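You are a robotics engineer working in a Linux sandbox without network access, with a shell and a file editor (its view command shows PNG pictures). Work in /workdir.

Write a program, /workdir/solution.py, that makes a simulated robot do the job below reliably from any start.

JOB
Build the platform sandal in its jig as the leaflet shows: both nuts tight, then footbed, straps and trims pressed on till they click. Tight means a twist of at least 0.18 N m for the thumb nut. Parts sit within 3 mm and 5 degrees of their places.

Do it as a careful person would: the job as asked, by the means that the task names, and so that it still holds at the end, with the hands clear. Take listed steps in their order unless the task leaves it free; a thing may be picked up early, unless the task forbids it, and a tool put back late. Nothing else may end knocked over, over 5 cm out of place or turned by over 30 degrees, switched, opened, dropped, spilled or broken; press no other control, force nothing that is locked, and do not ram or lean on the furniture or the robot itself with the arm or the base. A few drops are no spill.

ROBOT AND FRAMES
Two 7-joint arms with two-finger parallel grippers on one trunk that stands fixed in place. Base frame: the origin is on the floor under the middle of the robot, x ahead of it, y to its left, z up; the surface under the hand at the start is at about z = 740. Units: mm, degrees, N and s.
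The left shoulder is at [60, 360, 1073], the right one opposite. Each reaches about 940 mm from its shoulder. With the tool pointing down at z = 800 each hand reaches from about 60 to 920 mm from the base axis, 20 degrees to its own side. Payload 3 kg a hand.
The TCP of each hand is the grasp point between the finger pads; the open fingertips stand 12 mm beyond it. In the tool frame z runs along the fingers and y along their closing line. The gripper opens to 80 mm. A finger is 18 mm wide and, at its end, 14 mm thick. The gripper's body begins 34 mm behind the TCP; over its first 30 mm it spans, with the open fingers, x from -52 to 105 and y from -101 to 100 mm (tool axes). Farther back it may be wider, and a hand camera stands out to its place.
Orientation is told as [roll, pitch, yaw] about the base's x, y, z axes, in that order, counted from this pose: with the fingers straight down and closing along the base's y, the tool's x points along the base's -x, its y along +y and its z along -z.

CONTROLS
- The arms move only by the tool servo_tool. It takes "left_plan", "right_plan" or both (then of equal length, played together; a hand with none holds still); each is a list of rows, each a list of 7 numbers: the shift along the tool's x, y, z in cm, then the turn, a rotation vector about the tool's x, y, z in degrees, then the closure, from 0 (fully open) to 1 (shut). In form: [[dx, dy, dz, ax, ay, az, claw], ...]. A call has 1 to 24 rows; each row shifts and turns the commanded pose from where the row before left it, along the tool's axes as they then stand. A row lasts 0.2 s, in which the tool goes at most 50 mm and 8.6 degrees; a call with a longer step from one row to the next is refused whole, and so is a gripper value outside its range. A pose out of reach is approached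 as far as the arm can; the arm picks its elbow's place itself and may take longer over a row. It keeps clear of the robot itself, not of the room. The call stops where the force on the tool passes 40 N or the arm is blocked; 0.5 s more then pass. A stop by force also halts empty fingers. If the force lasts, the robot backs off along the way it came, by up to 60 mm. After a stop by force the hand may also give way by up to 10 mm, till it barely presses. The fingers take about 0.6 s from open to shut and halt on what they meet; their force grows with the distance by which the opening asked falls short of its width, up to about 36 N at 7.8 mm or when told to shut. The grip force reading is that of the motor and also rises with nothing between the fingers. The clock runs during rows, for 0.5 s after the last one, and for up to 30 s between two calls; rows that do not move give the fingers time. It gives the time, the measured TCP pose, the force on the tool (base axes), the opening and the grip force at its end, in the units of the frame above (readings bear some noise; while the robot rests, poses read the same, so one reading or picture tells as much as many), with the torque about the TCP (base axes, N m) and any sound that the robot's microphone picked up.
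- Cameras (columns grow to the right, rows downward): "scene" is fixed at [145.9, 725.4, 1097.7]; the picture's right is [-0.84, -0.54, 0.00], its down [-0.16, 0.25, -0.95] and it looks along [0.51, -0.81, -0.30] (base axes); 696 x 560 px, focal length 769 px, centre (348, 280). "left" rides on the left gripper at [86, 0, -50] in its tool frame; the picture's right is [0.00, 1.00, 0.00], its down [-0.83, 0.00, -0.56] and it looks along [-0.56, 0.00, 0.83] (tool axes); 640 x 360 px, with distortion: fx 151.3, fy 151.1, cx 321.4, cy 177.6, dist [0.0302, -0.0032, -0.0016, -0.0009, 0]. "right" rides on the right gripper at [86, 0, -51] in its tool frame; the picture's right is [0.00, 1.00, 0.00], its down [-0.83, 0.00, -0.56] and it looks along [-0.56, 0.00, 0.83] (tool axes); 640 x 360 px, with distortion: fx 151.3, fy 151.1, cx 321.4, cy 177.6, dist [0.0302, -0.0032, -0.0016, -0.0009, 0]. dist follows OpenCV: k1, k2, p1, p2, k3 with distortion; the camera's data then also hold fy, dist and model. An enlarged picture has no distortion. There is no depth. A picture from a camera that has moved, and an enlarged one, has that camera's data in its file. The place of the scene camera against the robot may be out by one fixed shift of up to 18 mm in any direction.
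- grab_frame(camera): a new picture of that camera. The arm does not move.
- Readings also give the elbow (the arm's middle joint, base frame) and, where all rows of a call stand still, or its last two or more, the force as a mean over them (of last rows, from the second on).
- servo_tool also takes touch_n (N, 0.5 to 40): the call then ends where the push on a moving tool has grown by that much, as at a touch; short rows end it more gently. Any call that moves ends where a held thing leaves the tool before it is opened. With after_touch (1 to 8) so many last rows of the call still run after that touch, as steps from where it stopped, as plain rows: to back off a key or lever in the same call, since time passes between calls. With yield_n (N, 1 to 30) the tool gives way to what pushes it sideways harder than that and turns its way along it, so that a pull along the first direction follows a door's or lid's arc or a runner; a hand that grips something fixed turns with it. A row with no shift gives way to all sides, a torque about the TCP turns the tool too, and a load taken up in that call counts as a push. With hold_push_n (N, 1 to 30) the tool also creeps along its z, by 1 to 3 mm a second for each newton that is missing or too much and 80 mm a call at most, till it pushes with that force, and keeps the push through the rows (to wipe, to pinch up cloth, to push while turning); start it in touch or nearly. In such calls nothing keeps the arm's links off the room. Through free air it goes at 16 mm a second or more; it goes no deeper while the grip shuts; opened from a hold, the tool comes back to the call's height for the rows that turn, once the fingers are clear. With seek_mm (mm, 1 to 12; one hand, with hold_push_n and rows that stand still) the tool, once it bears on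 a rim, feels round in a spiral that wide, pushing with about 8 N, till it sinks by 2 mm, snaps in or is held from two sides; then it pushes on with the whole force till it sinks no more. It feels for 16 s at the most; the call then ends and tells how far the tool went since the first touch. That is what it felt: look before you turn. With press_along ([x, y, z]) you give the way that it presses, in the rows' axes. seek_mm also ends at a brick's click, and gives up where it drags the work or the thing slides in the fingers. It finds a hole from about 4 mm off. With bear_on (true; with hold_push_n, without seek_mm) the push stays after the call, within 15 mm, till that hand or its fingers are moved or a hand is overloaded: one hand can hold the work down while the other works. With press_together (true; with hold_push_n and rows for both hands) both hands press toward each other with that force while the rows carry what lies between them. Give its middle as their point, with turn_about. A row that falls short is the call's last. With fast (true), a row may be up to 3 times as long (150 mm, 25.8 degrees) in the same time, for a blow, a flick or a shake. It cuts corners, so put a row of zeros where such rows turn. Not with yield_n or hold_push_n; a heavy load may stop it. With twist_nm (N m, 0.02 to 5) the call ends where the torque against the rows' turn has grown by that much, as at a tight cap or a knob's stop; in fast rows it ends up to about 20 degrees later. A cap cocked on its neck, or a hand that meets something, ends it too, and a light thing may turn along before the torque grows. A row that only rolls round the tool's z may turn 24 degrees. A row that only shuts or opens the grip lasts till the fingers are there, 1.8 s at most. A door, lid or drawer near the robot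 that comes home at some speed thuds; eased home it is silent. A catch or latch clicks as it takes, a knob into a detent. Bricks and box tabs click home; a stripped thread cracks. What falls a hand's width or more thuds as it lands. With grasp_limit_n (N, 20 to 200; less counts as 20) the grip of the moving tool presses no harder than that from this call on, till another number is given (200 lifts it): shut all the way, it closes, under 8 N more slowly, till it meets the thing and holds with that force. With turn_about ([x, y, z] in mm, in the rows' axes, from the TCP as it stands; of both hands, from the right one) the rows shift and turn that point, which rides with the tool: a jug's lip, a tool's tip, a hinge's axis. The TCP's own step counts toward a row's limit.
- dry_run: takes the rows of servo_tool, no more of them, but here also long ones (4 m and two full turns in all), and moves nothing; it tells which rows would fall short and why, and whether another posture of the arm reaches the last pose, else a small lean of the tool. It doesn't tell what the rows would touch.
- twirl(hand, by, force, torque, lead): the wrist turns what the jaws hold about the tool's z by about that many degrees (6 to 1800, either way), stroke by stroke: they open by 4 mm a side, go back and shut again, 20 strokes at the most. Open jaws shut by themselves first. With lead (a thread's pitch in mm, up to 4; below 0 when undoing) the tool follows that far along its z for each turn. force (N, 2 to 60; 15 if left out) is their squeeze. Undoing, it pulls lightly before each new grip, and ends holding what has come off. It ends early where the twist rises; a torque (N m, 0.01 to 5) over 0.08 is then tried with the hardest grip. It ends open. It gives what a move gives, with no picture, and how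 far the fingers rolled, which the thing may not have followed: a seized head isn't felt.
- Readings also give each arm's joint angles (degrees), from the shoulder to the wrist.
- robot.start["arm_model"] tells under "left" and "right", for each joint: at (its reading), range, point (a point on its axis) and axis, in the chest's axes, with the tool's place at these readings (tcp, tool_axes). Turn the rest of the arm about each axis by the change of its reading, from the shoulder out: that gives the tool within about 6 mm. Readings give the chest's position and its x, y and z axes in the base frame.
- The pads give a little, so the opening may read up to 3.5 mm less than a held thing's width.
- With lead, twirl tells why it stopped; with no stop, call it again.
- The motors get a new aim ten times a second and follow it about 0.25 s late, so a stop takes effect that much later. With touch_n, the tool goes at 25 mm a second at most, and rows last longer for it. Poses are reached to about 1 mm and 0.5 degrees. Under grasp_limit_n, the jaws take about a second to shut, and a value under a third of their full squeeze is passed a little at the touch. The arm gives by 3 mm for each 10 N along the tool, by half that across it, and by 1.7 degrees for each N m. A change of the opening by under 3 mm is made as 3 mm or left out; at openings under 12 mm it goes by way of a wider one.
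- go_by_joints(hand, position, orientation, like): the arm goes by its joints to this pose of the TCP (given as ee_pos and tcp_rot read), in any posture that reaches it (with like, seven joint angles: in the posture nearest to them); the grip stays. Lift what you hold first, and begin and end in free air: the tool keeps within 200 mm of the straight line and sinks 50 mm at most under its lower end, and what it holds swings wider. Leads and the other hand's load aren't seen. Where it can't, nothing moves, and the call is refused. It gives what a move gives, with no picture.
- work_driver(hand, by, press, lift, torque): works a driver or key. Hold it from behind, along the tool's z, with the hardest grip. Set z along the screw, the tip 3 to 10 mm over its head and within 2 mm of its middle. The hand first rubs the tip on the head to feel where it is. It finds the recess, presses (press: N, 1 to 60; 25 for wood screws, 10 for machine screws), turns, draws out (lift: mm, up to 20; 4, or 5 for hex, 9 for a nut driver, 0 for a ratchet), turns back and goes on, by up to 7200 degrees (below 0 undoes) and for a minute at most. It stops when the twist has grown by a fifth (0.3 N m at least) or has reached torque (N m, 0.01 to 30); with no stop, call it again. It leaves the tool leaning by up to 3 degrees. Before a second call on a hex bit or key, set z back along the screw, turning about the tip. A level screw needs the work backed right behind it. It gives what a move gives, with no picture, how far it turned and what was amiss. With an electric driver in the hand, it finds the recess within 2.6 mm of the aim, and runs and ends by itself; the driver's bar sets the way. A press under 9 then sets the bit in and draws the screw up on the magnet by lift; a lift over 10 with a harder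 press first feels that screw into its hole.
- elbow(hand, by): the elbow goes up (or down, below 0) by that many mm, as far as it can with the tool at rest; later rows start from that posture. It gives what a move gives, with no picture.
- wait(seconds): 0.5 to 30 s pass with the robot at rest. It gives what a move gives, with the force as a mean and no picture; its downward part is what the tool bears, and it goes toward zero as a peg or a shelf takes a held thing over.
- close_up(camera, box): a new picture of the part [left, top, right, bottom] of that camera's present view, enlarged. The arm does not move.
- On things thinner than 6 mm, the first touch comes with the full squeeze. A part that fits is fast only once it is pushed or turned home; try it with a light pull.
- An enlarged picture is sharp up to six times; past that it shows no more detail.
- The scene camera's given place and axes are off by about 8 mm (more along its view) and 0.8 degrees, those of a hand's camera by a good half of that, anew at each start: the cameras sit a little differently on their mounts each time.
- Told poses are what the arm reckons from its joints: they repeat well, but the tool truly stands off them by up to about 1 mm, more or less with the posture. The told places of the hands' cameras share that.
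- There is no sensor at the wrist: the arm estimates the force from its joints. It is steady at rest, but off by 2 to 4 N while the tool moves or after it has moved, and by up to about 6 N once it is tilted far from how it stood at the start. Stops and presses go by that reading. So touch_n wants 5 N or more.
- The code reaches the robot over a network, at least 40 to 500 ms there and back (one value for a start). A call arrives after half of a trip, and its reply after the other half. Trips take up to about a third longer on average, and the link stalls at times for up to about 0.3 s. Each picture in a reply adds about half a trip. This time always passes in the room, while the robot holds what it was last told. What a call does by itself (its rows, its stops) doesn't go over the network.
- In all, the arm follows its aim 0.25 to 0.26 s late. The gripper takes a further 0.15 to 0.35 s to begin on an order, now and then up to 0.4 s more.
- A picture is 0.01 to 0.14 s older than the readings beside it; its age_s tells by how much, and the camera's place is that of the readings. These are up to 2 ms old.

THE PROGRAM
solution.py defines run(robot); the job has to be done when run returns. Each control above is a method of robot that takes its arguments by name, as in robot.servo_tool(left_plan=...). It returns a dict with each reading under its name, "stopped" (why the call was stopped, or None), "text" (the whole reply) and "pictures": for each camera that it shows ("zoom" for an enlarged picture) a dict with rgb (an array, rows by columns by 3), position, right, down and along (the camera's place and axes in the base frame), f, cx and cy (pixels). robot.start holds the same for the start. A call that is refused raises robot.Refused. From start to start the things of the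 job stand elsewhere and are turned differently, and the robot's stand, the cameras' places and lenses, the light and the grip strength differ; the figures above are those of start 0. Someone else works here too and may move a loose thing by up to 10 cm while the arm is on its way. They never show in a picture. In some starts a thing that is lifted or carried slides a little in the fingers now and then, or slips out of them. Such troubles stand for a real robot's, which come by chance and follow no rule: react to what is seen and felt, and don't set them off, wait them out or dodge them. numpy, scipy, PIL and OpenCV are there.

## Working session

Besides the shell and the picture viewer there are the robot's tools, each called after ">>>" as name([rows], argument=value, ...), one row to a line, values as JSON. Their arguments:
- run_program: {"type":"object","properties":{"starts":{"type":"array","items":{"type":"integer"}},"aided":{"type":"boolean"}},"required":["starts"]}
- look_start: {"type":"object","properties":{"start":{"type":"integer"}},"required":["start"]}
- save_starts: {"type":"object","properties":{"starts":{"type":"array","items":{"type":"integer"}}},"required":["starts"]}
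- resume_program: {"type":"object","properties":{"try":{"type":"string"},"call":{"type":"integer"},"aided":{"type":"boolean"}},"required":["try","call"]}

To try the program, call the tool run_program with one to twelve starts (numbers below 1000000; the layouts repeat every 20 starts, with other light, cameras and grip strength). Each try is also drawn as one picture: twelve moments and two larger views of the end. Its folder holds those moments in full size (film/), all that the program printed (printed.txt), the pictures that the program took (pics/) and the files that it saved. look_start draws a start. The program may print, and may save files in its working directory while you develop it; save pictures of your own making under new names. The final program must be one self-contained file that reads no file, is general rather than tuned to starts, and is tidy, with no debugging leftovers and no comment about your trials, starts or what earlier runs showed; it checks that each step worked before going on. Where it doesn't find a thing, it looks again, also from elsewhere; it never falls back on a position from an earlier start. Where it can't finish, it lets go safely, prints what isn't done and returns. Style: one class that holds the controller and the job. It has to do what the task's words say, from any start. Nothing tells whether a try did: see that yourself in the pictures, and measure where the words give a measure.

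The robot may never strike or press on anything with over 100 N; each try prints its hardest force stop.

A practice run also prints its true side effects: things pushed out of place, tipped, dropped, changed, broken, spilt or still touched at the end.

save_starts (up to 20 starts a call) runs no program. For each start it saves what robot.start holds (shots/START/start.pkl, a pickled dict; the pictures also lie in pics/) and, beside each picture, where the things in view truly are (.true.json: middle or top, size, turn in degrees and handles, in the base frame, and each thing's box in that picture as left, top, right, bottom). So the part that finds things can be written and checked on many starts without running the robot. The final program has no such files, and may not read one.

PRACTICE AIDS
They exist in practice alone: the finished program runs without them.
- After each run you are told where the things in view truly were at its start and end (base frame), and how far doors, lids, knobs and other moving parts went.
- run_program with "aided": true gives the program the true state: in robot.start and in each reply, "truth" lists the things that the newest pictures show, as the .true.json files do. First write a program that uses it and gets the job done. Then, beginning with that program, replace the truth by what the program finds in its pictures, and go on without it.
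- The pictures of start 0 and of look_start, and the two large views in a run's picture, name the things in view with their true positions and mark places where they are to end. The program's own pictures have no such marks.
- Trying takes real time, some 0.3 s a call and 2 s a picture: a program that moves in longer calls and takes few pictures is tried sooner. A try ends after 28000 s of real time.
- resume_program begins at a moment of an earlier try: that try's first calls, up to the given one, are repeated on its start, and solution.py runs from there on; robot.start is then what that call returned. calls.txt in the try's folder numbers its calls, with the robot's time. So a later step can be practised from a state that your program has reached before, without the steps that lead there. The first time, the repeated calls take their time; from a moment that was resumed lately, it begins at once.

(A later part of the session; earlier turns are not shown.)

```bash
cd /workdir; cat src/g_job.py
```

```text
    # ---- Handling parts ----

    def reach_for(self, part, plan):
        """Brings the open hand to the part, looking on the way; gives up if the part lies elsewhere."""
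        hand, goal = plan.hand, part.pose @ plan.grip.pose
        self.claw[hand] = 1 - plan.grip.gap / 80
        for distance, go in ((100, self.travel), (45, self.move)):
            go(hand, backed(goal, distance))
            self.inspect(hand, part)
            shift, angle = apart(goal, part.pose @ plan.grip.pose)
            if shift > 7 or angle > 12:
                self.move(hand, backed(goal, 100))
                return False
            goal = part.pose @ plan.grip.pose
        if self.feel(hand, goal, 10) and apart(self.aim[hand], goal)[0] > 3:
            self.move(hand, backed(self.aim[hand], 80))
            raise Trouble(f"the hand met something on its way to the {part.kind}")
        return True

    def take(self, part, plan):
        """Shuts the fingers on the part and lifts it."""
        hand, width = plan.hand, plan.grip.width
        self.set_gap(hand, 0)
        if not 0.75 * width - 4 < self.gap(hand) < width + 4:
            self.let_go(hand, plan.grip.gap)
            raise Trouble(f"the fingers missed the {part.kind}")
        self.parts = [other for other in self.parts if other is not part]
        self.load[hand] = SimpleNamespace(kind=part.kind, pose=inverse(plan.grip.pose), gap=plan.grip.gap,
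                                          width=self.gap(hand), source=self.aim[hand])
        self.move(hand, raised(self.aim[hand], 30), stride=15)
        self.check_load(hand)

    def check_load(self, hand):
        """Sees how the part sits between the fingers."""
        load = self.load[hand]
        view = self.shoot(hand, self.cloud(load.kind, self.pose(hand) @ load.pose), margin=12)
        self.check_hold(hand)

        def tried(x=0, z=0, pitch=0):
            guess = view.tool @ frame((x, 0, z), (0, pitch, 0)) @ load.pose
            return self.fit([view], load.kind, guess, (3, 1, 3, 2, 6, 2), about=view.tool)

        pose, quality = tried()
        if quality < 0.76:
            others = itertools.starmap(tried, itertools.product((-6, 0, 6), (0, 6), (-12, 0, 12)))
            pose, quality = max([(pose, quality + 0.05), *others], key=lambda other: other[1])
        if quality < 0.3:
            raise Trouble(f"the {load.kind} is not in the fingers as it should be")
        load.pose = inverse(view.tool) @ pose

    def let_go(self, hand, gap):
        self.set_gap(hand, gap)
        self.load[hand] = None
        self.move(hand, backed(self.aim[hand], 100), stride=25)

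    def set_down(self, hand, goal):
        """Lays the held part on the board, with the tool at the goal or where the part touches."""
        load = self.load[hand]
        self.travel(hand, raised(goal, 40))
        self.feel(hand, raised(goal, -1), 6)
        self.let_go(hand, load.gap)

    def drag(self, part, plan):
        """Draws a part over the board with the fingertips that rest on it."""
        hand, way = plan.hand, (plan.seat - part.pose)[:3, 3] * (1, 1, 0)
        self.feel(hand, raised(self.aim[hand], -8), 5)
        self.push(hand, self.between(hand, self.aim[hand], frame(way) @ self.aim[hand], stride=3.5), 6)
        self.move(hand, raised(self.aim[hand], 100))
        part.pose = frame(-0.1 * way) @ plan.end
        self.inspect(hand, part, doubt=20 + 0.2 * np.linalg.norm(way))

    def shift(self, part):
        """Moves a part to where it is easier to take; tells whether there was a way to try."""
        if plan := self.first_sound(part, self.plans_aside(part)):
            if self.reach_for(part, plan):
                self.take(part, plan)
                self.set_down(plan.hand, plan.seat @ plan.grip.pose)
                self.parts.append(SimpleNamespace(kind=part.kind, pose=plan.seat))
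        elif part.kind not in STRAPS and (plan := self.first_sound(part, self.drag_plans(part))):
            if self.reach_for(part, plan):
                self.drag(part, plan)
        return bool(plan)

    def fetch(self, kind):
        """Gets a part into a hand so that it can go on its seat, first moving it or its neighbours if need be."""
        for _ in range(8):
            parts = sorted((part for part in self.parts if part.kind == kind),
                           key=lambda part: apart(part.pose, self.sandal)[0])
            if not parts:
                raise Trouble(f"no {kind} was found")
            for part in parts:
                if plan := self.first_sound(part, self.direct_plans(part, part.pose)):
                    if self.reach_for(part, plan):
                        self.take(part, plan)
                        return plan
                    break
            else:
                if not any(self.shift(part) for part in itertools.chain(parts, self.blockers(parts[0]))):
                    break
        raise Trouble(f"no hand can take the {kind} where it lies")

    def hemmed_in(self, part):
        """Whether the sandal will have grown into the way of the hand when it is this part's turn."""
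        its_turn = max(index for index, step in enumerate(STEPS) if step.kind == part.kind)
        grips = [grip for grip in self.grips[part.kind] if grip.final or part.kind in STRAPS]
        cloud = np.vstack([self.room, *self.sandal_solids(its_turn), self.cloud(part.kind, part.pose)])
        return not any(hold.cost < 6 for hold in self.holds(part.pose, grips, cloud))

    def clear_round(self):
        """Moves the parts away that the growing sandal would hem in."""
        for part in [part for part in self.parts if part.kind not in (*SOLES, STEPS[self.done].kind)]:
            if self.hemmed_in(part):
                self.shift(part)

    # ---- Fitting parts to the sandal ----

    def sight(self, hand, kind, pose, spread):
        """Fits a part that is on the sandal, near the given pose, to a new picture."""
        view = self.shoot(hand, self.cloud(kind, pose))
        if load := self.load[hand]:
            self.blank(view, [self.cloud(load.kind, view.tool @ load.pose)])
        pose, quality = self.fit([view], kind, pose, spread)
        return pose, quality * self.colour_match(view, kind, pose) if kind in SOLES else quality

    def sight_seat(self, hand, step, seat):
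        """Where a seat is, by a look at what bears it."""
        if step.kind in TRIMS:
            expected = raised(self.seat(step), PLATE)
            pose, quality = self.sight(hand, "plate", expected, (2, 2, 0.2, 0.1, 0.1, 0.01))
        else:
            expected = self.seat(self.top_sole(self.done))
            pose, quality = self.sight(hand, self.top_sole(self.done).kind, expected, (2, 2, 1.5, 0.3, 0.3, 1.5))
        seen = pose @ inverse(expected) @ frame(self.seat(step)[:3, 3], seat[:3, :3])
        return frame(seen[:3, 3], [0, 0, heading(seen[:3, 0])]) if quality > 0.4 else seat

    @staticmethod
    def top_sole(steps):
        return [step for step in STEPS[:steps] if step.kind in SOLES][-1]

    def lower(self, hand, step, seat):
        """Lowers the held part into its guide till it bears; where it misses, lifts it and tries beside that.

        It never rubs sideways, which would tip the tall sandal out of its jig.
        """
        load, top = self.load[hand], step.rise
        for count, hop in enumerate(HOPS):
            if count % 8 == 0 and step.kind not in SOLES:
                self.travel(hand, raised(seat @ inverse(load.pose), 100))
                seat = self.sight_seat(hand, step, seat)
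            if count % 8 == 0 or step.kind in (*SOLES, *STRAPS):
                self.travel(hand, raised(seat @ inverse(load.pose), step.rise + 15))
                self.check_load(hand)
            goal = frame(hop) @ seat @ inverse(load.pose)
            if self.clearance(raised(goal, 3), load.width + 4, self.obstacles()) < 0.5:
                raise Trouble(f"the {step.kind} has slid too far in the fingers")
            self.move(hand, raised(goal, step.rise + 7), raised(goal, step.rise + 4), stride=6)
            self.feel(hand, raised(goal, max(step.rise - 12, -2)), 6, stride=4)
            height = self.pose(hand)[2, 3] - goal[2, 3]
            self.note("   hop", count, goal[:3, :3].T @ hop, goal[:3, :3].T @ (self.pose(hand)[:3, 3] - goal[:3, 3] + hop) , round(height, 1), self.clicked)
            self.check_hold(hand)
            if height > step.rise + 4 and count > 2:
                break
            top = np.clip(height, top, step.rise + 1.5)
            if self.clicked or height < top - step.sink and (step.fixing != "stack" or self.slide_home(hand, goal)):
                return
            self.move(hand, raised(goal, step.rise + 7), stride=8)
        raise Trouble(f"the {step.kind} would not go onto its seat")

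    def slide_home(self, hand, goal):
        """Slides a layer down the studs; tells whether it got to the goal."""
        self.feel(hand, raised(goal, -2), 14, stride=3)
        return self.pose(hand)[2, 3] - goal[2, 3] < 2.5

    def press(self, hand):
        """Presses down, harder and harder, till there is a click or the fingers slide."""
        start = self.pose(hand)[2, 3]
        for force in (12, 20, 26, 30, 30):
            if not self.clicked and self.pose(hand)[2, 3] > start - 8:
                self.push(hand, [self.aim[hand]] * 8, force)
                self.note("   press", force, self.pose(hand)[2, 3] - start, self.state[f"{hand}_ft_force"], self.state.get("heard"))
        if not self.clicked and self.pose(hand)[2, 3] > start - 8:
            self.play(hand, [raised(self.aim[hand], -1), *[raised(self.aim[hand], -2)] * 8])
        self.ease(hand)

    def sound_hold(self, pose, grips, failing):
        """A plan that brings a hand to one of these grips on a part that stays where it is."""
        cloud = self.obstacles()
        plan = self.first_sound(SimpleNamespace(pose=pose), self.plans(self.holds(pose, grips, cloud), [pose], cloud))
        if not plan:
            raise Trouble(failing)
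        return plan

    def press_on(self, step, pose):
        """Presses a part that sits at this pose down onto its seat with shut fingers."""
        top = (-30 if step.kind in SOLES else 0, 0, self.shapes[step.kind].top + TIP + 2)
        grips = [grip(top, turn([0, 0, yaw])[0], -UP, 0) for yaw in range(0, 360, 30)]
        seat = self.seat(step)
        plan = self.sound_hold(seat, grips, f"no hand can press on the {step.kind}")
        hand, tool = plan.hand, seat @ plan.grip.pose
        self.claw[hand] = 1.0
        self.travel(hand, raised(tool, 30 + pose[2, 3] - seat[2, 3]))
        self.feel(hand, raised(tool, -8), 6 if step.fixing == "click" else 15)
        if step.fixing == "click":
            self.press(hand)
        self.move(hand, raised(tool, 100))
        return hand

    def screw_down(self, hand):
        """Runs the nut between the fingers down its stud and tightens it."""
        self.load[hand] = None
        for _ in range(5):
            stopped = self.call("twirl", hand=hand, by=1800, force=15, torque=0.25, lead=PITCH)["stopped"] or ""
            self.aim[hand], self.claw[hand] = self.pose(hand), 1 - self.gap(hand) / 80
            self.note("   twirl", stopped, self.pose(hand)[:3, 3])
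            if "nothing" in stopped:
                raise Trouble("the nut came off its stud")
            if "twist" in stopped and self.tighten(hand):
                return
        raise Trouble("the nut did not get tight")

    def tighten(self, hand):
        """Turns the nut with the hardest grip, at most till the fingers slip over a corner; tells whether it is tight."""
        point = self.aim[hand][:3, 3]
        self.move(hand, frame(point, self.attitude(hand, point, self.bearing(hand, point) - 45 * SIDES[hand])))
        gap, rest, twists = self.gap(hand), self.state[f"{hand}_ft_torque"][2], [0.0]
        self.set_gap(hand, 0)
        while len(twists) < 20 and twists[-1] < 0.4 and not twists[-1] < max(twists) > TIGHT:
            self.play(hand, [self.aim[hand] @ frame(rotation=(0, 0, 4))])
            twists.append(self.state[f"{hand}_ft_torque"][2] - rest)
        self.note("   twists", np.round(twists, 2).tolist())
        self.set_gap(hand, gap)
        return max(twists) > TIGHT

    def look_at_seat(self, hand, step, turned=0):
        yaw = self.spelled(hand, self.aim[hand])[5] + turned
        self.look_from(hand, placed(self.seat(step), self.shapes[step.kind].middle), 190,
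                       [(yaw + more, lean) for more in (0, 40, -40, 80, -80, 130, -130) for lean in (0, 15, 30)])

    def sits(self, hand, step):
        """Looks whether a part is on its seat, and how the sandal now lies in its jig."""
        middle = frame(self.shapes[step.kind].middle)
        sole = self.top_sole(self.done + 1)
        for turned in (0, 50):
            self.look_at_seat(hand, step, turned)
            pose, quality = self.sight(hand, sole.kind, self.seat(sole), (3, 3, 3, 2, 2, 3))
            if quality > 0.6 and apart(pose, self.seat(sole))[0] < 5 and slant(pose) < 3:
                self.sandal = frame([*pose[:2, 3], self.level()], [0, 0, heading(pose[:3, 0])])
            if sole is not step:
                pose, quality = self.sight(hand, step.kind, self.seat(step), (3, 3, 3, 2, 2, 8))
            if quality > 0.52 and apart(pose @ middle, self.seat(step) @ middle)[0] < 4 and slant(pose) < 5:
                return True
        return False

    def finish(self, hand, step):
        """Checks a part that has been put on, after pressing it home if it has not clicked yet."""
        if step.fixing == "click" and not self.clicked and (part := self.perched(hand, step)):
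            hand = self.press_on(step, part.pose)
        if step.fixing == "click" and not self.clicked:
            raise Trouble(f"the {step.kind} did not click home")
        if not self.sits(hand, step):
            raise Trouble(f"the {step.kind} does not sit as it should")

    def carry_out(self, step):
        if self.done >= 3:
            self.clear_round()
        plan = self.fetch(step.kind)
        hand = self.fitter = plan.hand
        self.clicked = False
        self.lower(hand, step, plan.seat)
        if step.fixing == "screw":
            self.screw_down(hand)
        elif step.fixing == "click":
            self.press(hand)
        if step.kind in TRIMS and not self.clicked:     # it would fall off if it were let go
            raise Trouble(f"the {step.kind} did not click home")
        self.let_go(hand, plan.grip.gap)
        self.finish(hand, step)

    # ---- After a mishap ----

    def free_hands(self):
        """Lays back what a hand still holds, and lifts empty fingers clear."""
        for hand in SIDES:
            if self.holding(hand):
                self.move(hand, raised(self.aim[hand], 50), stride=15)
                self.set_down(hand, self.load[hand].source)
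            elif self.aim[hand][2, 3] < self.level() + 200:
                self.let_go(hand, min(self.gap(hand) + 10, 80))
            self.load[hand] = None
            self.set_gap(hand, 80)

    def perched(self, hand, step):
        """Looks for the step's part on its guide, above its seat or on it; gives it if it is there."""
        self.look_at_seat(hand, step)
        seat, seen = self.seat(step), []
        for height in np.linspace(0, step.rise, int(step.rise / 6) + 2):
            pose, quality = self.sight(hand, step.kind, raised(seat, height), (3, 3, 4, 4, 4, 8))
            x, y, z = pose[:3, 3] - seat[:3, 3]
            if quality > (0.52 if step.kind in STRAPS else 0.6) and np.hypot(x, y) < 4 and -4 < z < step.rise + 4 and slant(pose) < 10:
                seen.append(SimpleNamespace(kind=step.kind, pose=pose, quality=quality))
        return max(seen, key=lambda part: part.quality, default=None)

    def take_up(self, step):
        """Finishes the step if its part has been left on its guide; tells whether it had."""
        hand = self.fitter
        part = hand and self.perched(hand, step)
        if not part:
            return False
        if step.fixing == "screw":
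            part.pose = raised(self.seat(step), max(part.pose[2, 3] - self.seat(step)[2, 3], 0) + 1)
            grips = [grip for grip in self.grips[step.kind] if grip.final]
            plan = self.sound_hold(part.pose, grips, f"no hand can reach the {step.kind}")
            hand, tool = plan.hand, part.pose @ plan.grip.pose
            self.claw[hand] = 1 - plan.grip.gap / 80
            self.travel(hand, raised(tool, 40))
            self.feel(hand, tool, 8)
            self.set_gap(hand, 0)
            self.screw_down(hand)
            self.let_go(hand, plan.grip.gap)
        elif step.fixing == "stack":
            hand = self.press_on(step, part.pose)
        self.finish(hand, step)
        return True

    def build(self):
        """Takes the steps in their order, with several tries at each."""
        tries, troubles = 0, Counter()
        while self.done < len(STEPS) and tries < TRIES and ALIKE not in troubles.values():
            try:
                self.attempt(STEPS[self.done], again=tries > 0)
                self.done, self.fitter = self.done + 1, None
                tries, troubles = 0, Counter()
            except (Trouble, self.robot.Refused) as trouble:
                print(f"Step {self.done + 1}: {trouble}.")
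                tries += 1
                troubles[str(trouble)] += not isinstance(trouble, Slip)
        self.withdraw()

    def attempt(self, step, again):
        if again:
            self.free_hands()
            if self.take_up(step):
                return
        if not len(self.room):
            self.find_jig()
        if again or not self.surveys:
            self.survey()
        self.carry_out(step)

    def withdraw(self):
        """Takes the hands clear and tells what is not done."""
        try:
            if self.done < len(STEPS):
                self.free_hands()
            for hand in SIDES:
                self.park(hand)
        except (Trouble, self.robot.Refused) as trouble:
            print(f"The hands are not parked: {trouble}.")
        missing = ", ".join(step.kind for step in STEPS[self.done:])
        print(f"Not fitted: {missing}." if missing else "The sandal is built.")
```

```bash
cd /workdir; cat src/a_shapes.py
```

```text
"""Builds the platform sandal of the leaflet with two arms and their hand cameras.

Units are mm, degrees and N.  A pose is a 4 x 4 matrix in the base frame.  A part's own frame has
its origin in the middle of its underside and z up; a sole's x points to its toe.
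"""
import itertools
from collections import Counter, namedtuple
from types import SimpleNamespace

import cv2
import numpy as np
from scipy import ndimage
from scipy.interpolate import CubicSpline
from scipy.spatial.transform import Rotation

# The kit.
SOLE_HALF = [(-112, 0), (-110.4, 10), (-104.7, 20), (-96, 27.1), (-84, 30.9), (-72, 31), (-54, 29.4),
             (-30, 28), (-6, 29.7), (12, 32.6), (30, 37), (45, 40.2), (60, 41.1), (78, 39.2),
             (90, 34.7), (102, 24.9), (108.3, 15.5), (112, 0)]
OUTSOLE, LAYER, FOOTBED, NUT = 8.0, 12.0, 16.0, 10.0        # thicknesses
STUDS, STUD_TOP, PITCH = (22.0, -82.0), 78.0, 1.25
TIGHT = 0.28        # N m: a reading that proves a nut tight, with room for the reading's error
STRAPS = {      # where its slots lie, the height to hold it at, and half of its middle line
    "toe strap": SimpleNamespace(slot=60.0, hold=23.5, half=[
        (33.5, 0), (33.5, 8.3), (33, 17.9), (30.4, 29.4), (23.3, 40.3), (11.9, 46.7), (0, 48.3)]),
    "instep strap": SimpleNamespace(slot=-30.0, hold=50.0, half=[
        (21, 0), (21, 7.8), (22.5, 26.1), (25.5, 46.1), (24.9, 60.1), (16, 70.9), (0, 74.5)])}
# Where a sole can be gripped, with its width there and the room to leave; and where it can be touched to drag it.
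SOLE_GRIPS = ((-30, 57, 17), (-22, 57, 17), (-38, 57, 17), (-6, 61, 12), (-56, 60, 12), (-78, 62, 12))
SOLE_SPOTS = tuple(itertools.product((5, -45, 50), (0, 16, -16)))
SOLES = ("outsole", "blue layer", "yellow layer", "footbed")
TRIMS = ("daisy", "button")
PLATE = 1.0         # how far the rim of the plate round a strap's stud shows above the seat of its trim

# The workplace, in the outsole's axes: the board, and boxes for the jig's blocks and what lies beside the board.
BOARD_X, BOARD_Y, BOARD = (-450, 450), (-75, 225), 10.0
FIXTURES = [((-124, -15, 0), (-112, 15, 6)), ((112, -15, 0), (124, 15, 6)),
            ((-92, 32, 0), (-68, 44, 6)), ((-92, -44, 0), (-68, -32, 6)),
            ((44, 41, 0), (68, 53, 6)), ((44, -53, 0), (68, -41, 6)),
            ((478, -160, -10), (640, 320, 85)), ((-640, -160, -10), (-510, 320, 48))]
SPARE_SPOTS = [(x, y, 0) for x in (215, 300) for y in (-15, 75, 165)] + [(x, -170, -BOARD) for x in (110, 220, 330)]
LEAFLET = ((-212, 247, -10), (212, 382, 260))       # it leans from one corner to the other

# The leaflet's steps: a part, how it is fixed, the x and z of its seat on the outsole, how far above
# the seat it meets what guides it there, and by how much it must sink from that to be in the guide.
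Step = namedtuple("Step", "kind fixing x z rise sink")
STEPS = [*(Step(f"{colour} layer", "stack", 0, 8 + 12 * index, 70 - 12 * index, 4.5)
           for index, colour in enumerate(("blue", "yellow", "blue", "yellow", "blue"))),
         *(Step("nut", "screw", x, 68, 11, 1.4) for x in STUDS), Step("footbed", "click", 0, 69, 9, 3.5),
         Step("toe strap", "click", 60, 75.5, 10.5, 3.5), Step("instep strap", "click", -30, 75.5, 10.5, 3.5),
         Step("daisy", "click", 60, 127.5, 5.5, 2.2), Step("button", "click", -30, 153.5, 5.5, 2.2)]

# Colour cues: weights of log red, green and blue that fall from a part to its surroundings.
BLUE, YELLOW, RED, DARK, LIGHT, ANY = np.array([
    (-0.8, 0, 0.8), (0.2, 0.8, -1), (1, -1, 0), (-0.3, -0.3, -0.3), (0.3, 0.3, 0.3), (0, 0, 0)])
# What a part's middle looks like: for each cue, the values at which the part is ruled out and likely.
COLOURS = {"outsole": [(DARK, 0.3, 0.6), (BLUE, 0.6, 0.3)],
           "blue layer": [(BLUE, 0.2, 0.5)], "yellow layer": [(YELLOW, 0.1, 0.3)],
           "footbed": [(BLUE, 0.3, 0.1), (YELLOW, 0.6, 0.35), (DARK, 0.9, 0.6)],
           **dict.fromkeys(("nut", *TRIMS), [(YELLOW, 0.05, 0.3), (RED, 0.7, 0.45)])}
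# How far (pixels) an edge is sought in each round of a fit that starts near its goal, or far from it.
NEAR, FAR = (12, 8, 5, 3, 2), (24, 16, 12, 8, 8, 5, 3, 2)
# How a strap can rest (a rotation vector), and after what turn it then looks the same again.
STRAP_RESTS = (((0, 90, 0), 360), ((0, 0, 0), 180), ((95, 0, 0), 360), ((135, 0, 0), 360))

# The robot.  A box is its low and its high corner; those of the palm are in the tool frame.
SIDES = {"left": 1, "right": -1}
PALM = [((-24, -101, -60), (24, 101, -34)), ((-32, -101, -108), (32, 101, -60)), ((-52, -24, -100), (-24, 24, -46)),
        ((32, -10, -108), (90, 10, -65)), ((72, -18, -90), (116, 18, -41)), ((-58, -101, -260), (90, 101, -108))]
WRIST, WRIST_SWEEP, WRIST_RADIUS = 207.0, 140.0, 52.0       # its rounded links sweep a disc behind the tool
TIP = 12.0          # how far the fingers reach beyond the tool's point
GIVE = 0.3          # mm by which the arm gives along the tool for each newton
UPPER_ARM, FOREARM, WRIST_OFFSET = 327.0, 393.0, 88.0
PARK = (560, 160, 15)       # from the left shoulder
UPRIGHT = [-15, 5, 0, 110, 0, 65, -15]      # about an arm's joint angles there, with the elbow up
TABLE = 740.0
TRIES, ALIKE = 12, 4    # how many tries a step gets, and how many of them may fail in the same way, slips aside
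# Yaw, lean, sway and distance of the views in which a hand's camera is checked.
CALIBRATION_VIEWS = ((170, 22, 0, 280), (175, 32, -15, 180), (130, 5, 18, 200), (85, 25, -20, 170),
                     (45, 5, 15, 250), (-5, 5, -10, 180), (-60, 20, 0, 210))
# The spots over which a hand surveys its half of the board; each new survey takes the next three.
SURVEY_SPOTS = (((290, 70), (50, 70), (200, -140)), ((380, 110), (150, 130), (300, -120)),
                ((330, 40), (100, 100), (120, -180)))
# A spiral of sideways shifts at which a part is offered to its guide, one after the other.
HOPS = [0.65 * np.sqrt(k % 16) * np.array([np.cos(2.4 * k), np.sin(2.4 * k), 0]) for k in range(48)]

UP = np.array([0.0, 0.0, 1.0])
DOWN = np.diag([-1.0, 1.0, -1.0])
CORNERS = np.array(list(itertools.product((0, 1), repeat=3)))


def turn(vector):
    """The rotation matrix of a rotation vector in degrees."""
    return Rotation.from_rotvec(vector, degrees=True).as_matrix()


def rotvec(matrix):
    return Rotation.from_matrix(matrix[:3, :3]).as_rotvec(degrees=True)


def frame(shift=(0, 0, 0), rotation=(0, 0, 0)):
    """A pose from a position and a rotation vector or matrix."""
    pose = np.eye(4)
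    pose[:3, :3] = turn(rotation) if np.ndim(rotation) == 1 else rotation
    pose[:3, 3] = shift
    return pose


def inverse(pose):
    return frame(-pose[:3, :3].T @ pose[:3, 3], pose[:3, :3].T)


def placed(pose, points):
    return np.asarray(points, float) @ pose[:3, :3].T + pose[:3, 3]


def raised(pose, height):
    return frame(pose[:3, 3] + height * UP, pose[:3, :3])


def backed(tool, distance):
    return frame(tool[:3, 3] - distance * tool[:3, 2], tool[:3, :3])


def apart(a, b):
    """The distance and the angle between two poses."""
    return np.linalg.norm(a[:3, 3] - b[:3, 3]), np.linalg.norm(rotvec(inverse(a) @ b))


def slant(pose):
    """The angle between a pose's z axis and the vertical."""
    return np.degrees(np.arccos(min(abs(pose[2, 2]), 1.0)))


def unit(vectors):
    return vectors / np.maximum(np.linalg.norm(vectors, axis=-1, keepdims=True), 1e-9)


def heading(vector):
    return np.degrees(np.arctan2(vector[1], vector[0]))


def corners(box):
    return np.asarray(box, float)[CORNERS, (0, 1, 2)]


def best_first(options):
    return sorted((option for option in options if np.isfinite(option.cost)), key=lambda option: option.cost)


def likeness(kind, colours):
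    """How well log colours suit a part, from 0 to 1."""
    return np.prod([np.clip((colours @ cue - low) / (high - low), 0, 1) for cue, low, high in COLOURS[kind]], axis=0)


def hand_boxes(gap):
    """The hand with its fingers `gap` apart."""
    fingers = [np.sort([(-wide, side * gap / 2, back), (wide, side * (gap / 2 + thick), front)], axis=0)
               for side in (1, -1) for wide, thick, back, front in ((9, 14, -10, TIP), (11, 30, -34, -10))]
    return np.array(fingers + PALM, float)


def spaced(line, step):
    """Evenly spaced points along an open polyline."""
    way = np.r_[0, np.cumsum(np.linalg.norm(np.diff(line, axis=0), axis=1))]
    at = np.linspace(0, way[-1], int(way[-1] / step) + 2)
    return np.column_stack([np.interp(at, way, column) for column in line.T])


def smooth(knots, step, ends="not-a-knot"):
    """Evenly spaced points on the spline through the knots."""
    way = np.r_[0, np.cumsum(np.linalg.norm(np.diff(knots, axis=0), axis=1))]
    return spaced(CubicSpline(way, knots, bc_type=ends)(np.linspace(0, way[-1], 600)), step)


def ring(radius, count=24, x=0.0):
    angle = np.linspace(0, 2 * np.pi, count, endpoint=False)
    return np.column_stack([x + radius * np.cos(angle), radius * np.sin(angle)])


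def oblong(x0, x1, y0, y1):
    return np.array([(x0, y0), (x1, y0), (x1, y1), (x0, y1)], float)


def grid(x, y, cell):
    return np.dstack(np.meshgrid(np.arange(*x, cell), np.arange(*y, cell), indexing="ij"))


def at_height(points, z):
    return np.concatenate([points, np.broadcast_to(z, points.shape[:-1])[..., None]], axis=-1)


def prism(outline, low, high, cue, step=2.0, top=None, axes=np.eye(3)):
    """Samples of the edges of an upright prism over an anticlockwise outline.

    A sample has a point, a tangent, the normals of its two faces and a colour cue.  It shows where
    just one of the faces is in sight; a crease (the upper rim, if `top` gives its cue) shows always.
    """
    ahead = np.roll(outline, -1, axis=0)
    tangents = at_height(unit(ahead - outline), 0)
    walls = np.cross(tangents, UP)
    rows = []
    for a, b, tangent, wall, before in zip(outline, ahead, tangents, walls, np.roll(walls, 1, axis=0)):
        count = max(1, round(np.linalg.norm(b - a) / step))
        for point in a + (b - a) * (np.arange(count)[:, None] + 0.5) / count:
            rows.append([[*point, high], tangent, UP, wall, cue if top is None else top, top is not None])
            if low < high:
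                rows.append([[*point, low], tangent, -UP, wall, cue, False])
        for z in np.arange(low + step / 2, high, step):
            rows.append([[*a, z], UP, before, wall, cue, False])
    point, tangent, one, two, cues, crease = (np.array(column) for column in zip(*rows))
    return dict(point=point @ axes, tangent=tangent @ axes, one=one @ axes, two=two @ axes, cue=cues,
                crease=crease)


def opening(outline, z, cue):
    """The rim of a hole or slot."""
    return prism(outline[::-1], z, z, cue, 1.0, top=cue)


def shape(pieces, cloud, period, **more):
    """A part: its edges, a cloud of points on it, and the turn after which it fits its seat again."""
    edges = {key: np.concatenate([piece[key] for piece in pieces]) for key in pieces[0]}
    box = np.array([cloud.min(axis=0), cloud.max(axis=0)])
    return SimpleNamespace(**edges, cloud=cloud, box=box, middle=box.mean(axis=0), period=period, **more)


def flat_shape(pieces, outline, face, period, top=None):
    size = np.abs(outline).max()
    spots = grid((-size, size), (-size, size), 4.0).reshape(-1, 2)
    inside = spots[[cv2.pointPolygonTest(outline.astype(np.float32), spot, False) > 0 for spot in spots]]
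    cloud = np.vstack([at_height(inside, face - 1), at_height(outline, face), at_height(outline, 0)])
    return shape(pieces, cloud, period, outline=outline, size=size, face=face, top=top or face, skin=None)


def strap_shape(half):
    """An arch 25 wide (x) and 3 thick, with a tab at each foot and a stud on its crown."""
    half = np.array(half, float)
    line = smooth(np.vstack([half[1:], half[-2:0:-1] * (-1, 1)]), 2.5, ((1, (0, 1)), (1, (0, -1))))
    normal = unit(np.gradient(line, axis=0))[:, ::-1] * (1, -1)
    axes = np.array([(0, 1, 0), (0, 0, 1), (1, 0, 0)], float)
    outer, inner, crown = line + 1.5 * normal, line - 1.5 * normal, half[-1, 1]
    pieces = [prism(np.vstack([outer, inner[::-1]]), -12.5, 12.5, RED, axes=axes),
              prism(ring(8.3), crown + 2.5, crown + 2.5, -RED, top=-RED)]
    cells = [(np.array([outer[i], outer[i + 1], inner[i + 1], inner[i]]), 12.5) for i in range(len(line) - 1)]
    for foot in (half[0, 0], -half[0, 0]):
        tab = oblong(foot - 1.5, foot + 1.5, 0, half[1, 1])
        pieces.append(prism(tab, -10, 10, RED, 1.0, axes=axes))
        cells.append((tab, 10))
    skin = np.array([np.vstack([at_height(cell, -w), at_height(cell, w)]) @ axes for cell, w in cells])
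    outside = spaced(np.vstack([(outer[0, 0], 0), outer, (outer[-1, 0], 0)]), 3.0)
    cloud = np.vstack([at_height(outside, w) @ axes for w in np.linspace(-12.5, 12.5, 5)]
                      + [at_height(inner, w) @ axes for w in (-12.5, 12.5)] + [at_height(ring(3, 6), crown + 9)])
    return shape(pieces, cloud, 180, top=crown + 9, skin=skin,
                 line=at_height(line, 0) @ axes, normal=at_height(normal, 0) @ axes)


def kit_shapes():
    half = np.array(SOLE_HALF, float)
    sole = smooth(np.vstack([half * (1, -1), half[-2::-1]]), 3.0, "periodic")[:-1]
    holes = [opening(ring(4.6, 28, x), LAYER, ANY) for x in STUDS]
    slots = [opening(oblong(s.slot - 10.6, s.slot + 10.6, y - 2.4, y + 2.4), FOOTBED, LIGHT)
             for s in STRAPS.values() for y in (s.half[0][0], -s.half[0][0])]
    petal = smooth(np.array([(12, -5), (15.7, -4.4), (18.3, -2.2), (19, 0), (18.3, 2.2), (15.7, 4.4), (12, 5)]), 1.5)
    petals = np.vstack([petal[:-1] @ turn([0, 0, angle])[:2, :2].T for angle in range(0, 360, 45)])
    nut, button, plate = ring(13, 12), ring(11), ring(8.3, 32)
    return {
        "outsole": flat_shape([prism(sole, 0, OUTSOLE, DARK, 3)], sole, OUTSOLE, 360),
        "blue layer": flat_shape([prism(sole, 0, LAYER, BLUE, 3), *holes], sole, LAYER, 360),
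        "yellow layer": flat_shape([prism(sole, 0, LAYER, YELLOW, 3), *holes], sole, LAYER, 360),
        "footbed": flat_shape([prism(sole, 0, FOOTBED, RED, 3, top=ANY), *slots], sole, FOOTBED, 360),
        "nut": flat_shape([prism(nut, 0, NUT, YELLOW, 1, top=ANY), opening(ring(4.3), NUT, LIGHT)], nut, NUT, 30),
        "daisy": flat_shape([prism(petals, 8.9, 13.8, ANY, 1.5, top=ANY), prism(ring(6), 13.8, 16, YELLOW, 1.5)],
                            petals, 13.8, 45, top=16),
        "button": flat_shape([prism(button, 0.5, 11.5, YELLOW, 1.4)], button, 10.5, 15, top=14),
        "plate": flat_shape([prism(plate, 0, 0, -RED, top=-RED)], plate, 0, 360),
        **{kind: strap_shape(strap.half) for kind, strap in STRAPS.items()}}


def grip(point, closing, approach, width, spare=12.0, final=False):
    """A way to hold a part: the tool's pose in the part's frame, and whether it will do for fitting it."""
    rotation = np.column_stack([np.cross(closing, approach), closing, approach])
    return SimpleNamespace(pose=frame(point, rotation), width=width, gap=min(width + spare, 80.0), final=final)


def flat_grips(kind, model):
    """Across a sole, best at its waist, or round a small part, with the fingertips just off the ground."""
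    sole = kind in SOLES
    lift = {"daisy": 3.5, "footbed": 3.0}.get(kind, 1.7)
    places = SOLE_GRIPS if sole else [(0, 2 * model.size, 12)]
    grips = []
    for (x, width, spare), yaw, pitch in itertools.product(places, range(0, 360, 180 if sole else 15),
                                                           (0, 15, -15, 24, -24, 36, -36)):
        closing = turn([0, 0, yaw])[:, 1 if sole else 0]
        approach = turn(pitch * closing) @ -UP
        point = (x, 0, lift - TIP * approach[2] + 9 * np.linalg.norm(approach[:2]))
        fitting = abs(x + 30) < 10 if sole else yaw % model.period == 0
        grips.append(grip(point, closing, approach, width, spare, final=fitting and not pitch))
    return grips


def strap_grips(kind, model):
    """Across both legs; and, only to move the strap, by its wall or across its band."""
    x, y, _ = np.eye(3)
    bends = list(zip(model.line, model.normal))[2:-2]
    walls = [(point, normal, 3, 11) for point, normal in bends[::3] if abs(point[1]) > 17]
    walls.append(((model.line[:, 2].max() + 3.75) * UP, UP, 10.5, 5.5))     # over its stud
    grips = []
    for side in (1, -1):
        for angle, way in itertools.product((0, 15, 25, 30, 35, 40, 45, 50, 60, 75, 90, 105, 120), (1, -1)):
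            approach = turn(way * angle * y) @ -UP
            grips.append(grip(STRAPS[kind].hold * UP - 5.5 * approach, side * y, approach, 2 * model.box[1, 1],
                              final=angle <= 50))
        for (point, normal), angle in itertools.product(bends[1::4], (0, 13, -13, 24, -24, 35, -35)):
            grips.append(grip(point, side * x, turn(angle * x) @ -normal, 25))
        for (point, normal, width, short), way, angle in itertools.product(
                walls, (x, -x), (0, 12, -12, 20, -20, 27, -27, 34, -34, 42, -42)):
            approach = turn(angle * normal) @ way
            grips.append(grip(point - short * approach, side * normal, approach, width, 22))
    return grips


def drag_grips(kind, model, spot):
    """The fingertips on top of a flat part: apart on a sole, and together on a small part."""
    sole = kind in SOLES
    grips = []
    for yaw, roll in itertools.product(range(0, 360, 180 if sole else 30), (0, 12, -12, 24, -24, 36, -36)):
        closing = turn([0, 0, yaw])[:, 0]
        approach = turn(roll * closing) @ -UP
        point = np.array([*spot, model.top + 0.5 + 9 * np.linalg.norm(approach[:2])]) - TIP * approach
        grips.append(grip(point, closing, approach, 72 * sole, 0))
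    return grips


def plan_gaps(cloud, solids, shifts):
    """Seen from above, how far a cloud keeps from each solid at each of its shifts; below zero they overlap."""
    ways = ring(1, 72).T
    fronts = np.array([(solid[:, :2] @ ways).max(axis=0) for solid in solids])
    backs = (cloud[:, :2] @ ways).min(axis=0) + shifts[:, :2] @ ways
    return (backs[:, None] - fronts).max(axis=2)
```

```bash
cd /workdir; cat src/b_robot.py src/c_vision.py
```

```text
class Trouble(Exception):
    """A step did not work out."""


class Slip(Trouble):
    """A part has left the fingers."""


class SandalBuilder:
    def __init__(self, robot):
        self.robot = robot
        self.state = robot.start
        self.shapes = kit_shapes()
        self.grips = {kind: (strap_grips if kind in STRAPS else flat_grips)(kind, model)
                      for kind, model in self.shapes.items()}
        self.bias = {hand: np.zeros(3) for hand in SIDES}       # brings both arms' readings into one frame
        self.aim = {hand: self.pose(hand) for hand in SIDES}    # the pose that the rows so far add up to
        self.claw = dict.fromkeys(SIDES, 0.0)
        self.load = dict.fromkeys(SIDES)
        self.optics, self.lens, self.shoulder = {}, {}, {}
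        for hand in SIDES:
            picture = self.optics[hand] = robot.start["pictures"][hand]
            axes = Rotation.from_matrix(np.column_stack([picture[key] for key in ("right", "down", "along")]))
            self.lens[hand] = inverse(self.pose(hand)) @ frame(picture["position"], axes.as_matrix())
            self.shoulder[hand] = (np.array(robot.start["arm_model"][hand]["point"][0])
                                   @ np.array(robot.start["chest axes"]) + robot.start["chest position"])
        self.board = self.sandal = None
        self.room = np.zeros((0, 3))
        self.parts = []         # the loose parts
        self.done = 0           # how many of the steps are done
        self.fitter = None      # the hand that has set out for the seat in this step
        self.barred = []        # hands and the poses that they turned out not to reach
        self.surveys = 0
        self.clicked = False

    # ---- Moving ----

    def call(self, control, **arguments):
        reply = getattr(self.robot, control)(**arguments)
        if "left_ee_pos" in reply:
            self.state = reply
        self.clicked |= any(sound in str(reply.get("heard")) for sound in ("snap", "click"))
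        return reply

    def pose(self, hand):
        rotation = Rotation.from_euler("xyz", self.state[f"{hand}_tcp_rot"], degrees=True)
        return frame(self.state[f"{hand}_ee_pos"] + self.bias[hand], rotation.as_matrix() @ DOWN)

    def gap(self, hand):
        return self.state[f"{hand}_grip_width"]

    def holding(self, hand):
        return self.load[hand] and self.gap(hand) > self.load[hand].width / 2 - 0.5

    def check_hold(self, hand):
        if self.load[hand] and not self.holding(hand):
            raise Slip(f"the {self.load[hand].kind} has slipped out of the fingers")

    def bearing(self, hand, point):
        return heading(point - self.shoulder[hand])

    def attitude(self, hand, point, yaw, lean=0.0, sway=0.0):
        """A tool rotation: the fingers lean away from the shoulder and sway across that."""
        tilt = turn([0, 0, self.bearing(hand, point)]) @ (sway, -lean, 0)
        return turn(tilt) @ turn([0, 0, yaw]) @ DOWN

    def spelled(self, hand, pose):
        """A pose as position, tilt and a yaw that is counted within the wrist's range."""
        axis = -pose[:3, 2]
        tilt = unit(np.cross(UP, axis)) * np.degrees(np.arccos(np.clip(axis[2], -1, 1)))
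        middle = self.bearing(hand, pose[:3, 3]) - 45 * SIDES[hand]
        yaw = heading(turn(-tilt) @ -pose[:3, 0])
        return np.r_[pose[:3, 3], tilt[:2], middle + (yaw - middle + 180) % 360 - 180]

    def between(self, hand, start, goal, stride=45.0, swing=8.0):
        """The poses, a row apart, that lead from one pose to another."""
        a, b = self.spelled(hand, start), self.spelled(hand, goal)
        turning = np.linalg.norm(b[3:5] - a[3:5]) + abs(b[5] - a[5])
        count = int(max(np.linalg.norm(b[:3] - a[:3]) / stride, turning / swing)) + 1
        return [frame(x[:3], turn([*x[3:5], 0]) @ turn([0, 0, x[5]]) @ DOWN)
                for x in np.linspace(a, b, count + 1)[1:]]

    def through(self, hand, goals, start=None, **pace):
        poses = [self.aim[hand] if start is None else start]
        for goal in goals:
            if max(apart(poses[-1], goal)) > 0.01:
                poses += self.between(hand, poses[-1], goal, **pace)
        return poses[1:] or poses

    def rows(self, hand, poses):
        steps = [inverse(a) @ b for a, b in zip([self.aim[hand], *poses], poses)]
        return [[*(step[:3, 3] / 10).tolist(), *rotvec(step).tolist(), self.claw[hand]] for step in steps]

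    def play(self, hand, poses, **options):
        """Takes the tool through the poses; tells why it stopped, if it did."""
        for first in range(0, len(poses), 24):
            batch = poses[first:first + 24]
            stopped = self.call("servo_tool", **{f"{hand}_plan": self.rows(hand, batch)}, **options)["stopped"]
            self.aim[hand] = batch[-1]
            if stopped:
                self.aim[hand] = self.pose(hand)
                return stopped
        return None

    def push(self, hand, poses, force, **options):
        """Goes through the poses while pressing straight down; afterwards the aim lies under the tool."""
        stopped = self.play(hand, poses, hold_push_n=force, press_along=(-self.aim[hand][2, :3]).tolist(), **options)
        if not stopped:
            give = GIVE * (1 + self.aim[hand][2, 2] ** 2) / 2 * self.state[f"{hand}_ft_force"][2]
            self.aim[hand] = raised(self.aim[hand], self.pose(hand)[2, 3] - give - self.aim[hand][2, 3])
        return stopped

    def ease(self, hand):
        """Stops pressing."""
        self.play(hand, self.through(hand, [raised(self.aim[hand], self.pose(hand)[2, 3] - self.aim[hand][2, 3])]))

    def move(self, hand, *goals, **pace):
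        """A move through free air, at whose end the reckoned aim is checked against the reading."""
        stopped = self.play(hand, self.through(hand, goals, **pace))
        error = inverse(self.aim[hand]) @ self.pose(hand)
        distance, angle = apart(self.aim[hand], self.pose(hand))
        share = 1.0 if distance > 1.5 or angle > 0.8 else 0.3
        self.aim[hand] = self.aim[hand] @ frame(share * error[:3, 3], share * rotvec(error))
        self.check_hold(hand)
        if distance > 10:
            self.barred.append((hand, goals[-1]))
        if stopped or distance > 10:
            raise Trouble(f"the {hand} arm did not get through ({stopped or 'out of reach'})")

    def feel(self, hand, goal, force, stride=5.0):
        """A slow move that ends at a touch; tells whether there was one."""
        return bool(self.play(hand, self.through(hand, [goal], stride=stride), touch_n=force))

    def set_gap(self, hand, gap):
        self.claw[hand] = float(np.clip(1 - gap / 80, 0, 1))
        if self.play(hand, [self.aim[hand]]):       # a stop halts the fingers
            self.play(hand, [self.aim[hand]])

    def strain(self, hand, pose):
        """How near a pose is to the end of the arm's reach or the wrist's range; beyond 1 it is past it."""
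        axis = pose[:3, 2]
        wrist = pose[:3, 3] - WRIST * axis - self.shoulder[hand]
        along = wrist @ axis
        across = np.linalg.norm(wrist - along * axis) - WRIST_OFFSET
        stretch = np.hypot(across, along)
        spread = np.arccos(min((stretch ** 2 + FOREARM ** 2 - UPPER_ARM ** 2) / (2 * stretch * FOREARM), 1))
        bend = np.degrees(np.arctan2(across, along) - spread) - 12
        twist = self.spelled(hand, pose)[5] - self.bearing(hand, pose[:3, 3]) + 45 * SIDES[hand]
        return max(abs(stretch - 513) / 195, abs(twist) / 152, abs(bend - 75) / 90)

    def can_follow(self, hand, goals):
        """Asks the robot whether the arm gets through these poses."""
        poses = self.through(hand, goals, stride=1000, swing=70)
        try:
            reply = self.call("dry_run", **{f"{hand}_plan": self.rows(hand, poses)})
        except self.robot.Refused:
            return False
        return f"{hand} hand would fall short" not in reply

    # ---- Looking ----

    def viewpoint(self, hand, point, distance, rotation):
        """The tool pose from which the camera sees the point well clear of the fingers."""
        ray = turn([0, -22, 0]) @ UP
        return frame(point - rotation @ (self.lens[hand][:3, 3] + distance * ray), rotation)

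    def shoot(self, hand, points, margin=10.0):
        """An enlarged picture that shows these points with a margin (mm) round them."""
        optics = self.optics[hand]
        local = placed(inverse(self.pose(hand) @ self.lens[hand]), points)
        depth = np.maximum(local[:, 2:], 10.0)
        flat = np.clip(local[:, :2] / depth, -2, 2)
        radial = 1 + np.polyval([optics["dist"][1], optics["dist"][0], 0], (flat ** 2).sum(axis=1))
        pixels = (optics["cx"], optics["cy"]) + optics["f"] * flat * radial[:, None]
        spare = optics["f"] * margin / depth
        low, high = (pixels - spare).min(axis=0), (pixels + spare).max(axis=0)
        size = np.array(optics["rgb"].shape[1::-1])
        finest = max(optics["f"] / (3 * np.median(depth)), 1 / 6)      # three pixels to a mm will do
        half = size / 2 * min(max(*((high - low) / size), finest), 1)
        middle = np.clip((low + high) / 2, half, size - half)
        box = np.round(np.r_[middle - half, middle + half]).astype(int).tolist()
        picture = self.call("close_up", camera=hand, box=box)["pictures"]["zoom"]
        view = SimpleNamespace(hand=hand, tool=self.pose(hand), f=picture["f"], rgb=np.array(picture["rgb"]),
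                               centre=np.array([picture["cx"], picture["cy"]]), blurs={})
        view.free = np.pad(np.ones(np.subtract(view.rgb.shape[:2], 8), np.uint8), 4)
        own = [*hand_boxes(self.gap(hand))[:4], ((-32, -101, -36), (32, 101, -34))]
        self.blank(view, [placed(view.tool, corners(box)) for box in own])
        colours = np.log(view.rgb[::4, ::4][view.free[::4, ::4] > 0] + 12.0)
        colours = colours[colours.sum(axis=1) > np.percentile(colours.sum(axis=1), 30)]
        tint = np.ptp(colours, axis=1)
        view.grey = np.median(colours[tint <= np.percentile(tint, 25)], axis=0)
        return view

    def blank(self, view, solids):
        """Leaves what these solids hide out of the view."""
        view.free &= 1 - cv2.dilate(self.cover(view, solids), np.ones((7, 7), np.uint8))

    def camera(self, view, lens=None):
        """The true pose of the camera that took the view."""
        return view.tool @ (self.lens[view.hand] if lens is None else lens)

    def project(self, view, points, camera=None):
        local = placed(inverse(self.camera(view) if camera is None else camera), points)
        return view.centre + view.f * local[..., :2] / np.maximum(local[..., 2:], 5.0)

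    @staticmethod
    def sample(image, pixels):
        pixels = pixels.astype(np.float32)
        if pixels.ndim == 2:
            return SandalBuilder.sample(image, pixels[:, None])[:, 0]
        return cv2.remap(image, pixels[..., 0], pixels[..., 1], cv2.INTER_LINEAR)

    @staticmethod
    def blurred(view, sigma):
        if sigma not in view.blurs:
            view.blurs[sigma] = cv2.GaussianBlur(view.rgb.astype(np.float32), (0, 0), sigma)
        return view.blurs[sigma]

    def cover(self, view, solids):
        """A mask of the pixels on which convex solids (given by their corners) fall."""
        mask = np.zeros(view.rgb.shape[:2], np.uint8)
        for solid in solids:
            pixels = np.clip(self.project(view, solid), -3000, 3000)
            cv2.fillConvexPoly(mask, cv2.convexHull(np.round(pixels * 8).astype(np.int32)), 1, shift=3)
        return mask

    def shown_edges(self, view, model, pose):
        """The edge samples that should show: their indices, pixels and outward normals."""
        eye = placed(inverse(pose), self.camera(view)[:3, 3]) - model.point
        one, two = ((face * eye).sum(axis=1) > 0 for face in (model.one, model.two))
        index = np.flatnonzero((one ^ two) | (model.crease & one))
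        point = model.point[index]
        pixels, ahead, outside = (self.project(view, placed(pose, point + 0.1 * step)) for step in
                                  (0, model.tangent[index], model.one[index] + model.two[index]))
        normals = unit(ahead - pixels)[:, ::-1] * (1, -1)
        walls = self.project(view, placed(pose, point + 0.1 * model.two[index]))
        outside = np.where(model.crease[index, None], walls, outside)
        normals *= np.where(((outside - pixels) * normals).sum(axis=1) < 0, -1, 1)[:, None]
        keep = self.sample(view.free, pixels) > 0
        if model.skin is not None:
            body = self.cover(view, placed(pose, model.skin))
            keep &= model.crease[index] | (self.sample(body, pixels + 3 * normals) == 0)
        return index[keep], pixels[keep], normals[keep]

    # ---- Fitting a part's edges to pictures ----

    def match(self, view, model, pose, reach):
        """For each shown edge sample, the likeliest edge of the picture within `reach` pixels."""
        index, pixels, normals = self.shown_edges(view, model, pose)
        if len(index) < 10:
            return None
        fine = reach <= 3
        step = reach / 8
        offsets = np.arange(-11, 12) * step
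        image = self.blurred(view, 0.8 if fine else 1.5 if reach < 16 else 3.0)
        line = self.sample(image, pixels[:, None] + offsets[:, None] * normals[:, None])
        if fine:
            strength = np.linalg.norm(line[:, 1:-5] - line[:, 5:-1], axis=2) / (line.mean(axis=(1, 2))[:, None] + 30)
        else:
            line = np.log(line + 12)
            drop = sum(line[:, 3 - k:20 - k] - line[:, 3 + k:20 + k] for k in (1, 2, 3)) / 3
            cue = model.cue[index]
            signed = np.einsum("nsc,nc->ns", drop, cue)
            contrast = np.linalg.norm(drop, axis=2) * 0.4
            strength = np.where(cue.any(axis=1)[:, None], np.maximum(signed, 0) + 0.15 * contrast, contrast)
        best = np.argmax(strength * np.exp(-0.5 * (offsets[3:-3] / reach) ** 2), axis=1)
        rows, inner = np.arange(len(best)), np.clip(best, 1, 15)
        before, peak, after = (strength[rows, inner + k] for k in (-1, 0, 1))
        shift = np.clip(0.5 * (before - after) / np.minimum(before - 2 * peak + after, -1e-6), -1, 1)
        weight = peak ** 2 / (peak ** 2 + (0.04 if fine else 0.08) ** 2) * (best == inner)
        offset = (inner - 8 + shift) * step
        return SimpleNamespace(view=view, index=index, points=model.point[index], pixels=pixels, normals=normals,
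                               found=pixels + offset[:, None] * normals, offset=offset, weight=weight)

    def misfit(self, match, pose, lens=None):
        pixels = self.project(match.view, placed(pose, match.points), self.camera(match.view, lens))
        return ((pixels - match.found) * match.normals).sum(axis=1)

    @staticmethod
    def solve(misfits, weights, start, spread, scale, rounds=3):
        """Robust least squares; `spread` is how far each unknown is expected to be from zero."""
        x = np.array(start, float)
        for _ in range(rounds):
            error = misfits(x)
            slopes = np.column_stack([(misfits(x + step) - error) / 0.01 for step in 0.01 * np.eye(len(x))])
            weight = weights / (1 + (error / scale) ** 2) ** 2 / (3 * scale) ** 2
            x -= np.linalg.solve(slopes.T @ (slopes * weight[:, None]) + np.diag(spread ** -2.0),
                                 slopes.T @ (weight * error) + x / spread ** 2)
        return x

    def fit(self, views, kind, guess, spread, about=None, reaches=NEAR):
        """Refines a pose; gives it with the share of its edges that the pictures confirm.

        `spread` is the doubt in the guess: shifts and turns along the axes of the frame `about`.
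        """
        model = self.shapes[kind]
        if about is None:
            about = frame(placed(guess, model.middle))
        local = inverse(about) @ guess

        def posed(x):
            return about @ frame(x[:3], x[3:]) @ local

        x = np.zeros(6)
        for reach in (*reaches, None):
            matches = [self.match(view, model, posed(x), reach or 3) for view in views]
            matches = [match for match in matches if match]
            if not matches:
                return guess, 0.0
            weights = np.concatenate([match.weight for match in matches])
            if reach:
                x = self.solve(lambda y: np.concatenate([self.misfit(m, posed(y)) for m in matches]),
                               weights, x, np.array(spread, float), reach / 2, rounds=2)
        offsets = np.concatenate([match.offset for match in matches])
        quality = np.mean(weights * np.exp(-(offsets / 1.5) ** 2))
        if kind in STRAPS:      # glitter has edges everywhere, so the outline must also part red from the rest
            drops = np.concatenate([self.red_drop(match)[~model.crease[match.index]] for match in matches] + [[0]])
            quality = np.sqrt(quality * np.mean(np.clip((drops - 0.15) / 0.3, 0, 1)))
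        return posed(x), float(quality)

    def colour_match(self, view, kind, pose):
        """How well, from 0 to 1, the picture shows the colour of a flat part's face at this pose."""
        model = self.shapes[kind]
        pixels = self.project(view, placed(pose, at_height(0.6 * model.outline, model.face)))
        colours = np.log(self.sample(self.blurred(view, 1.5), pixels) + 12) - view.grey
        shown = colours[self.sample(view.free, pixels) > 0]
        return likeness(kind, np.median(shown, axis=0)) if len(shown) else 0.0

    def red_drop(self, match):
        """By how much the picture is redder just inside each of the model's edges than just outside."""
        line = match.pixels[:, None] + np.array([[-7], [-2], [2.5]]) * match.normals[:, None]
        red = np.log(self.sample(self.blurred(match.view, 0.8), line) + 12) @ RED
        return red[:, :2].max(axis=1) - red[:, 2]
```

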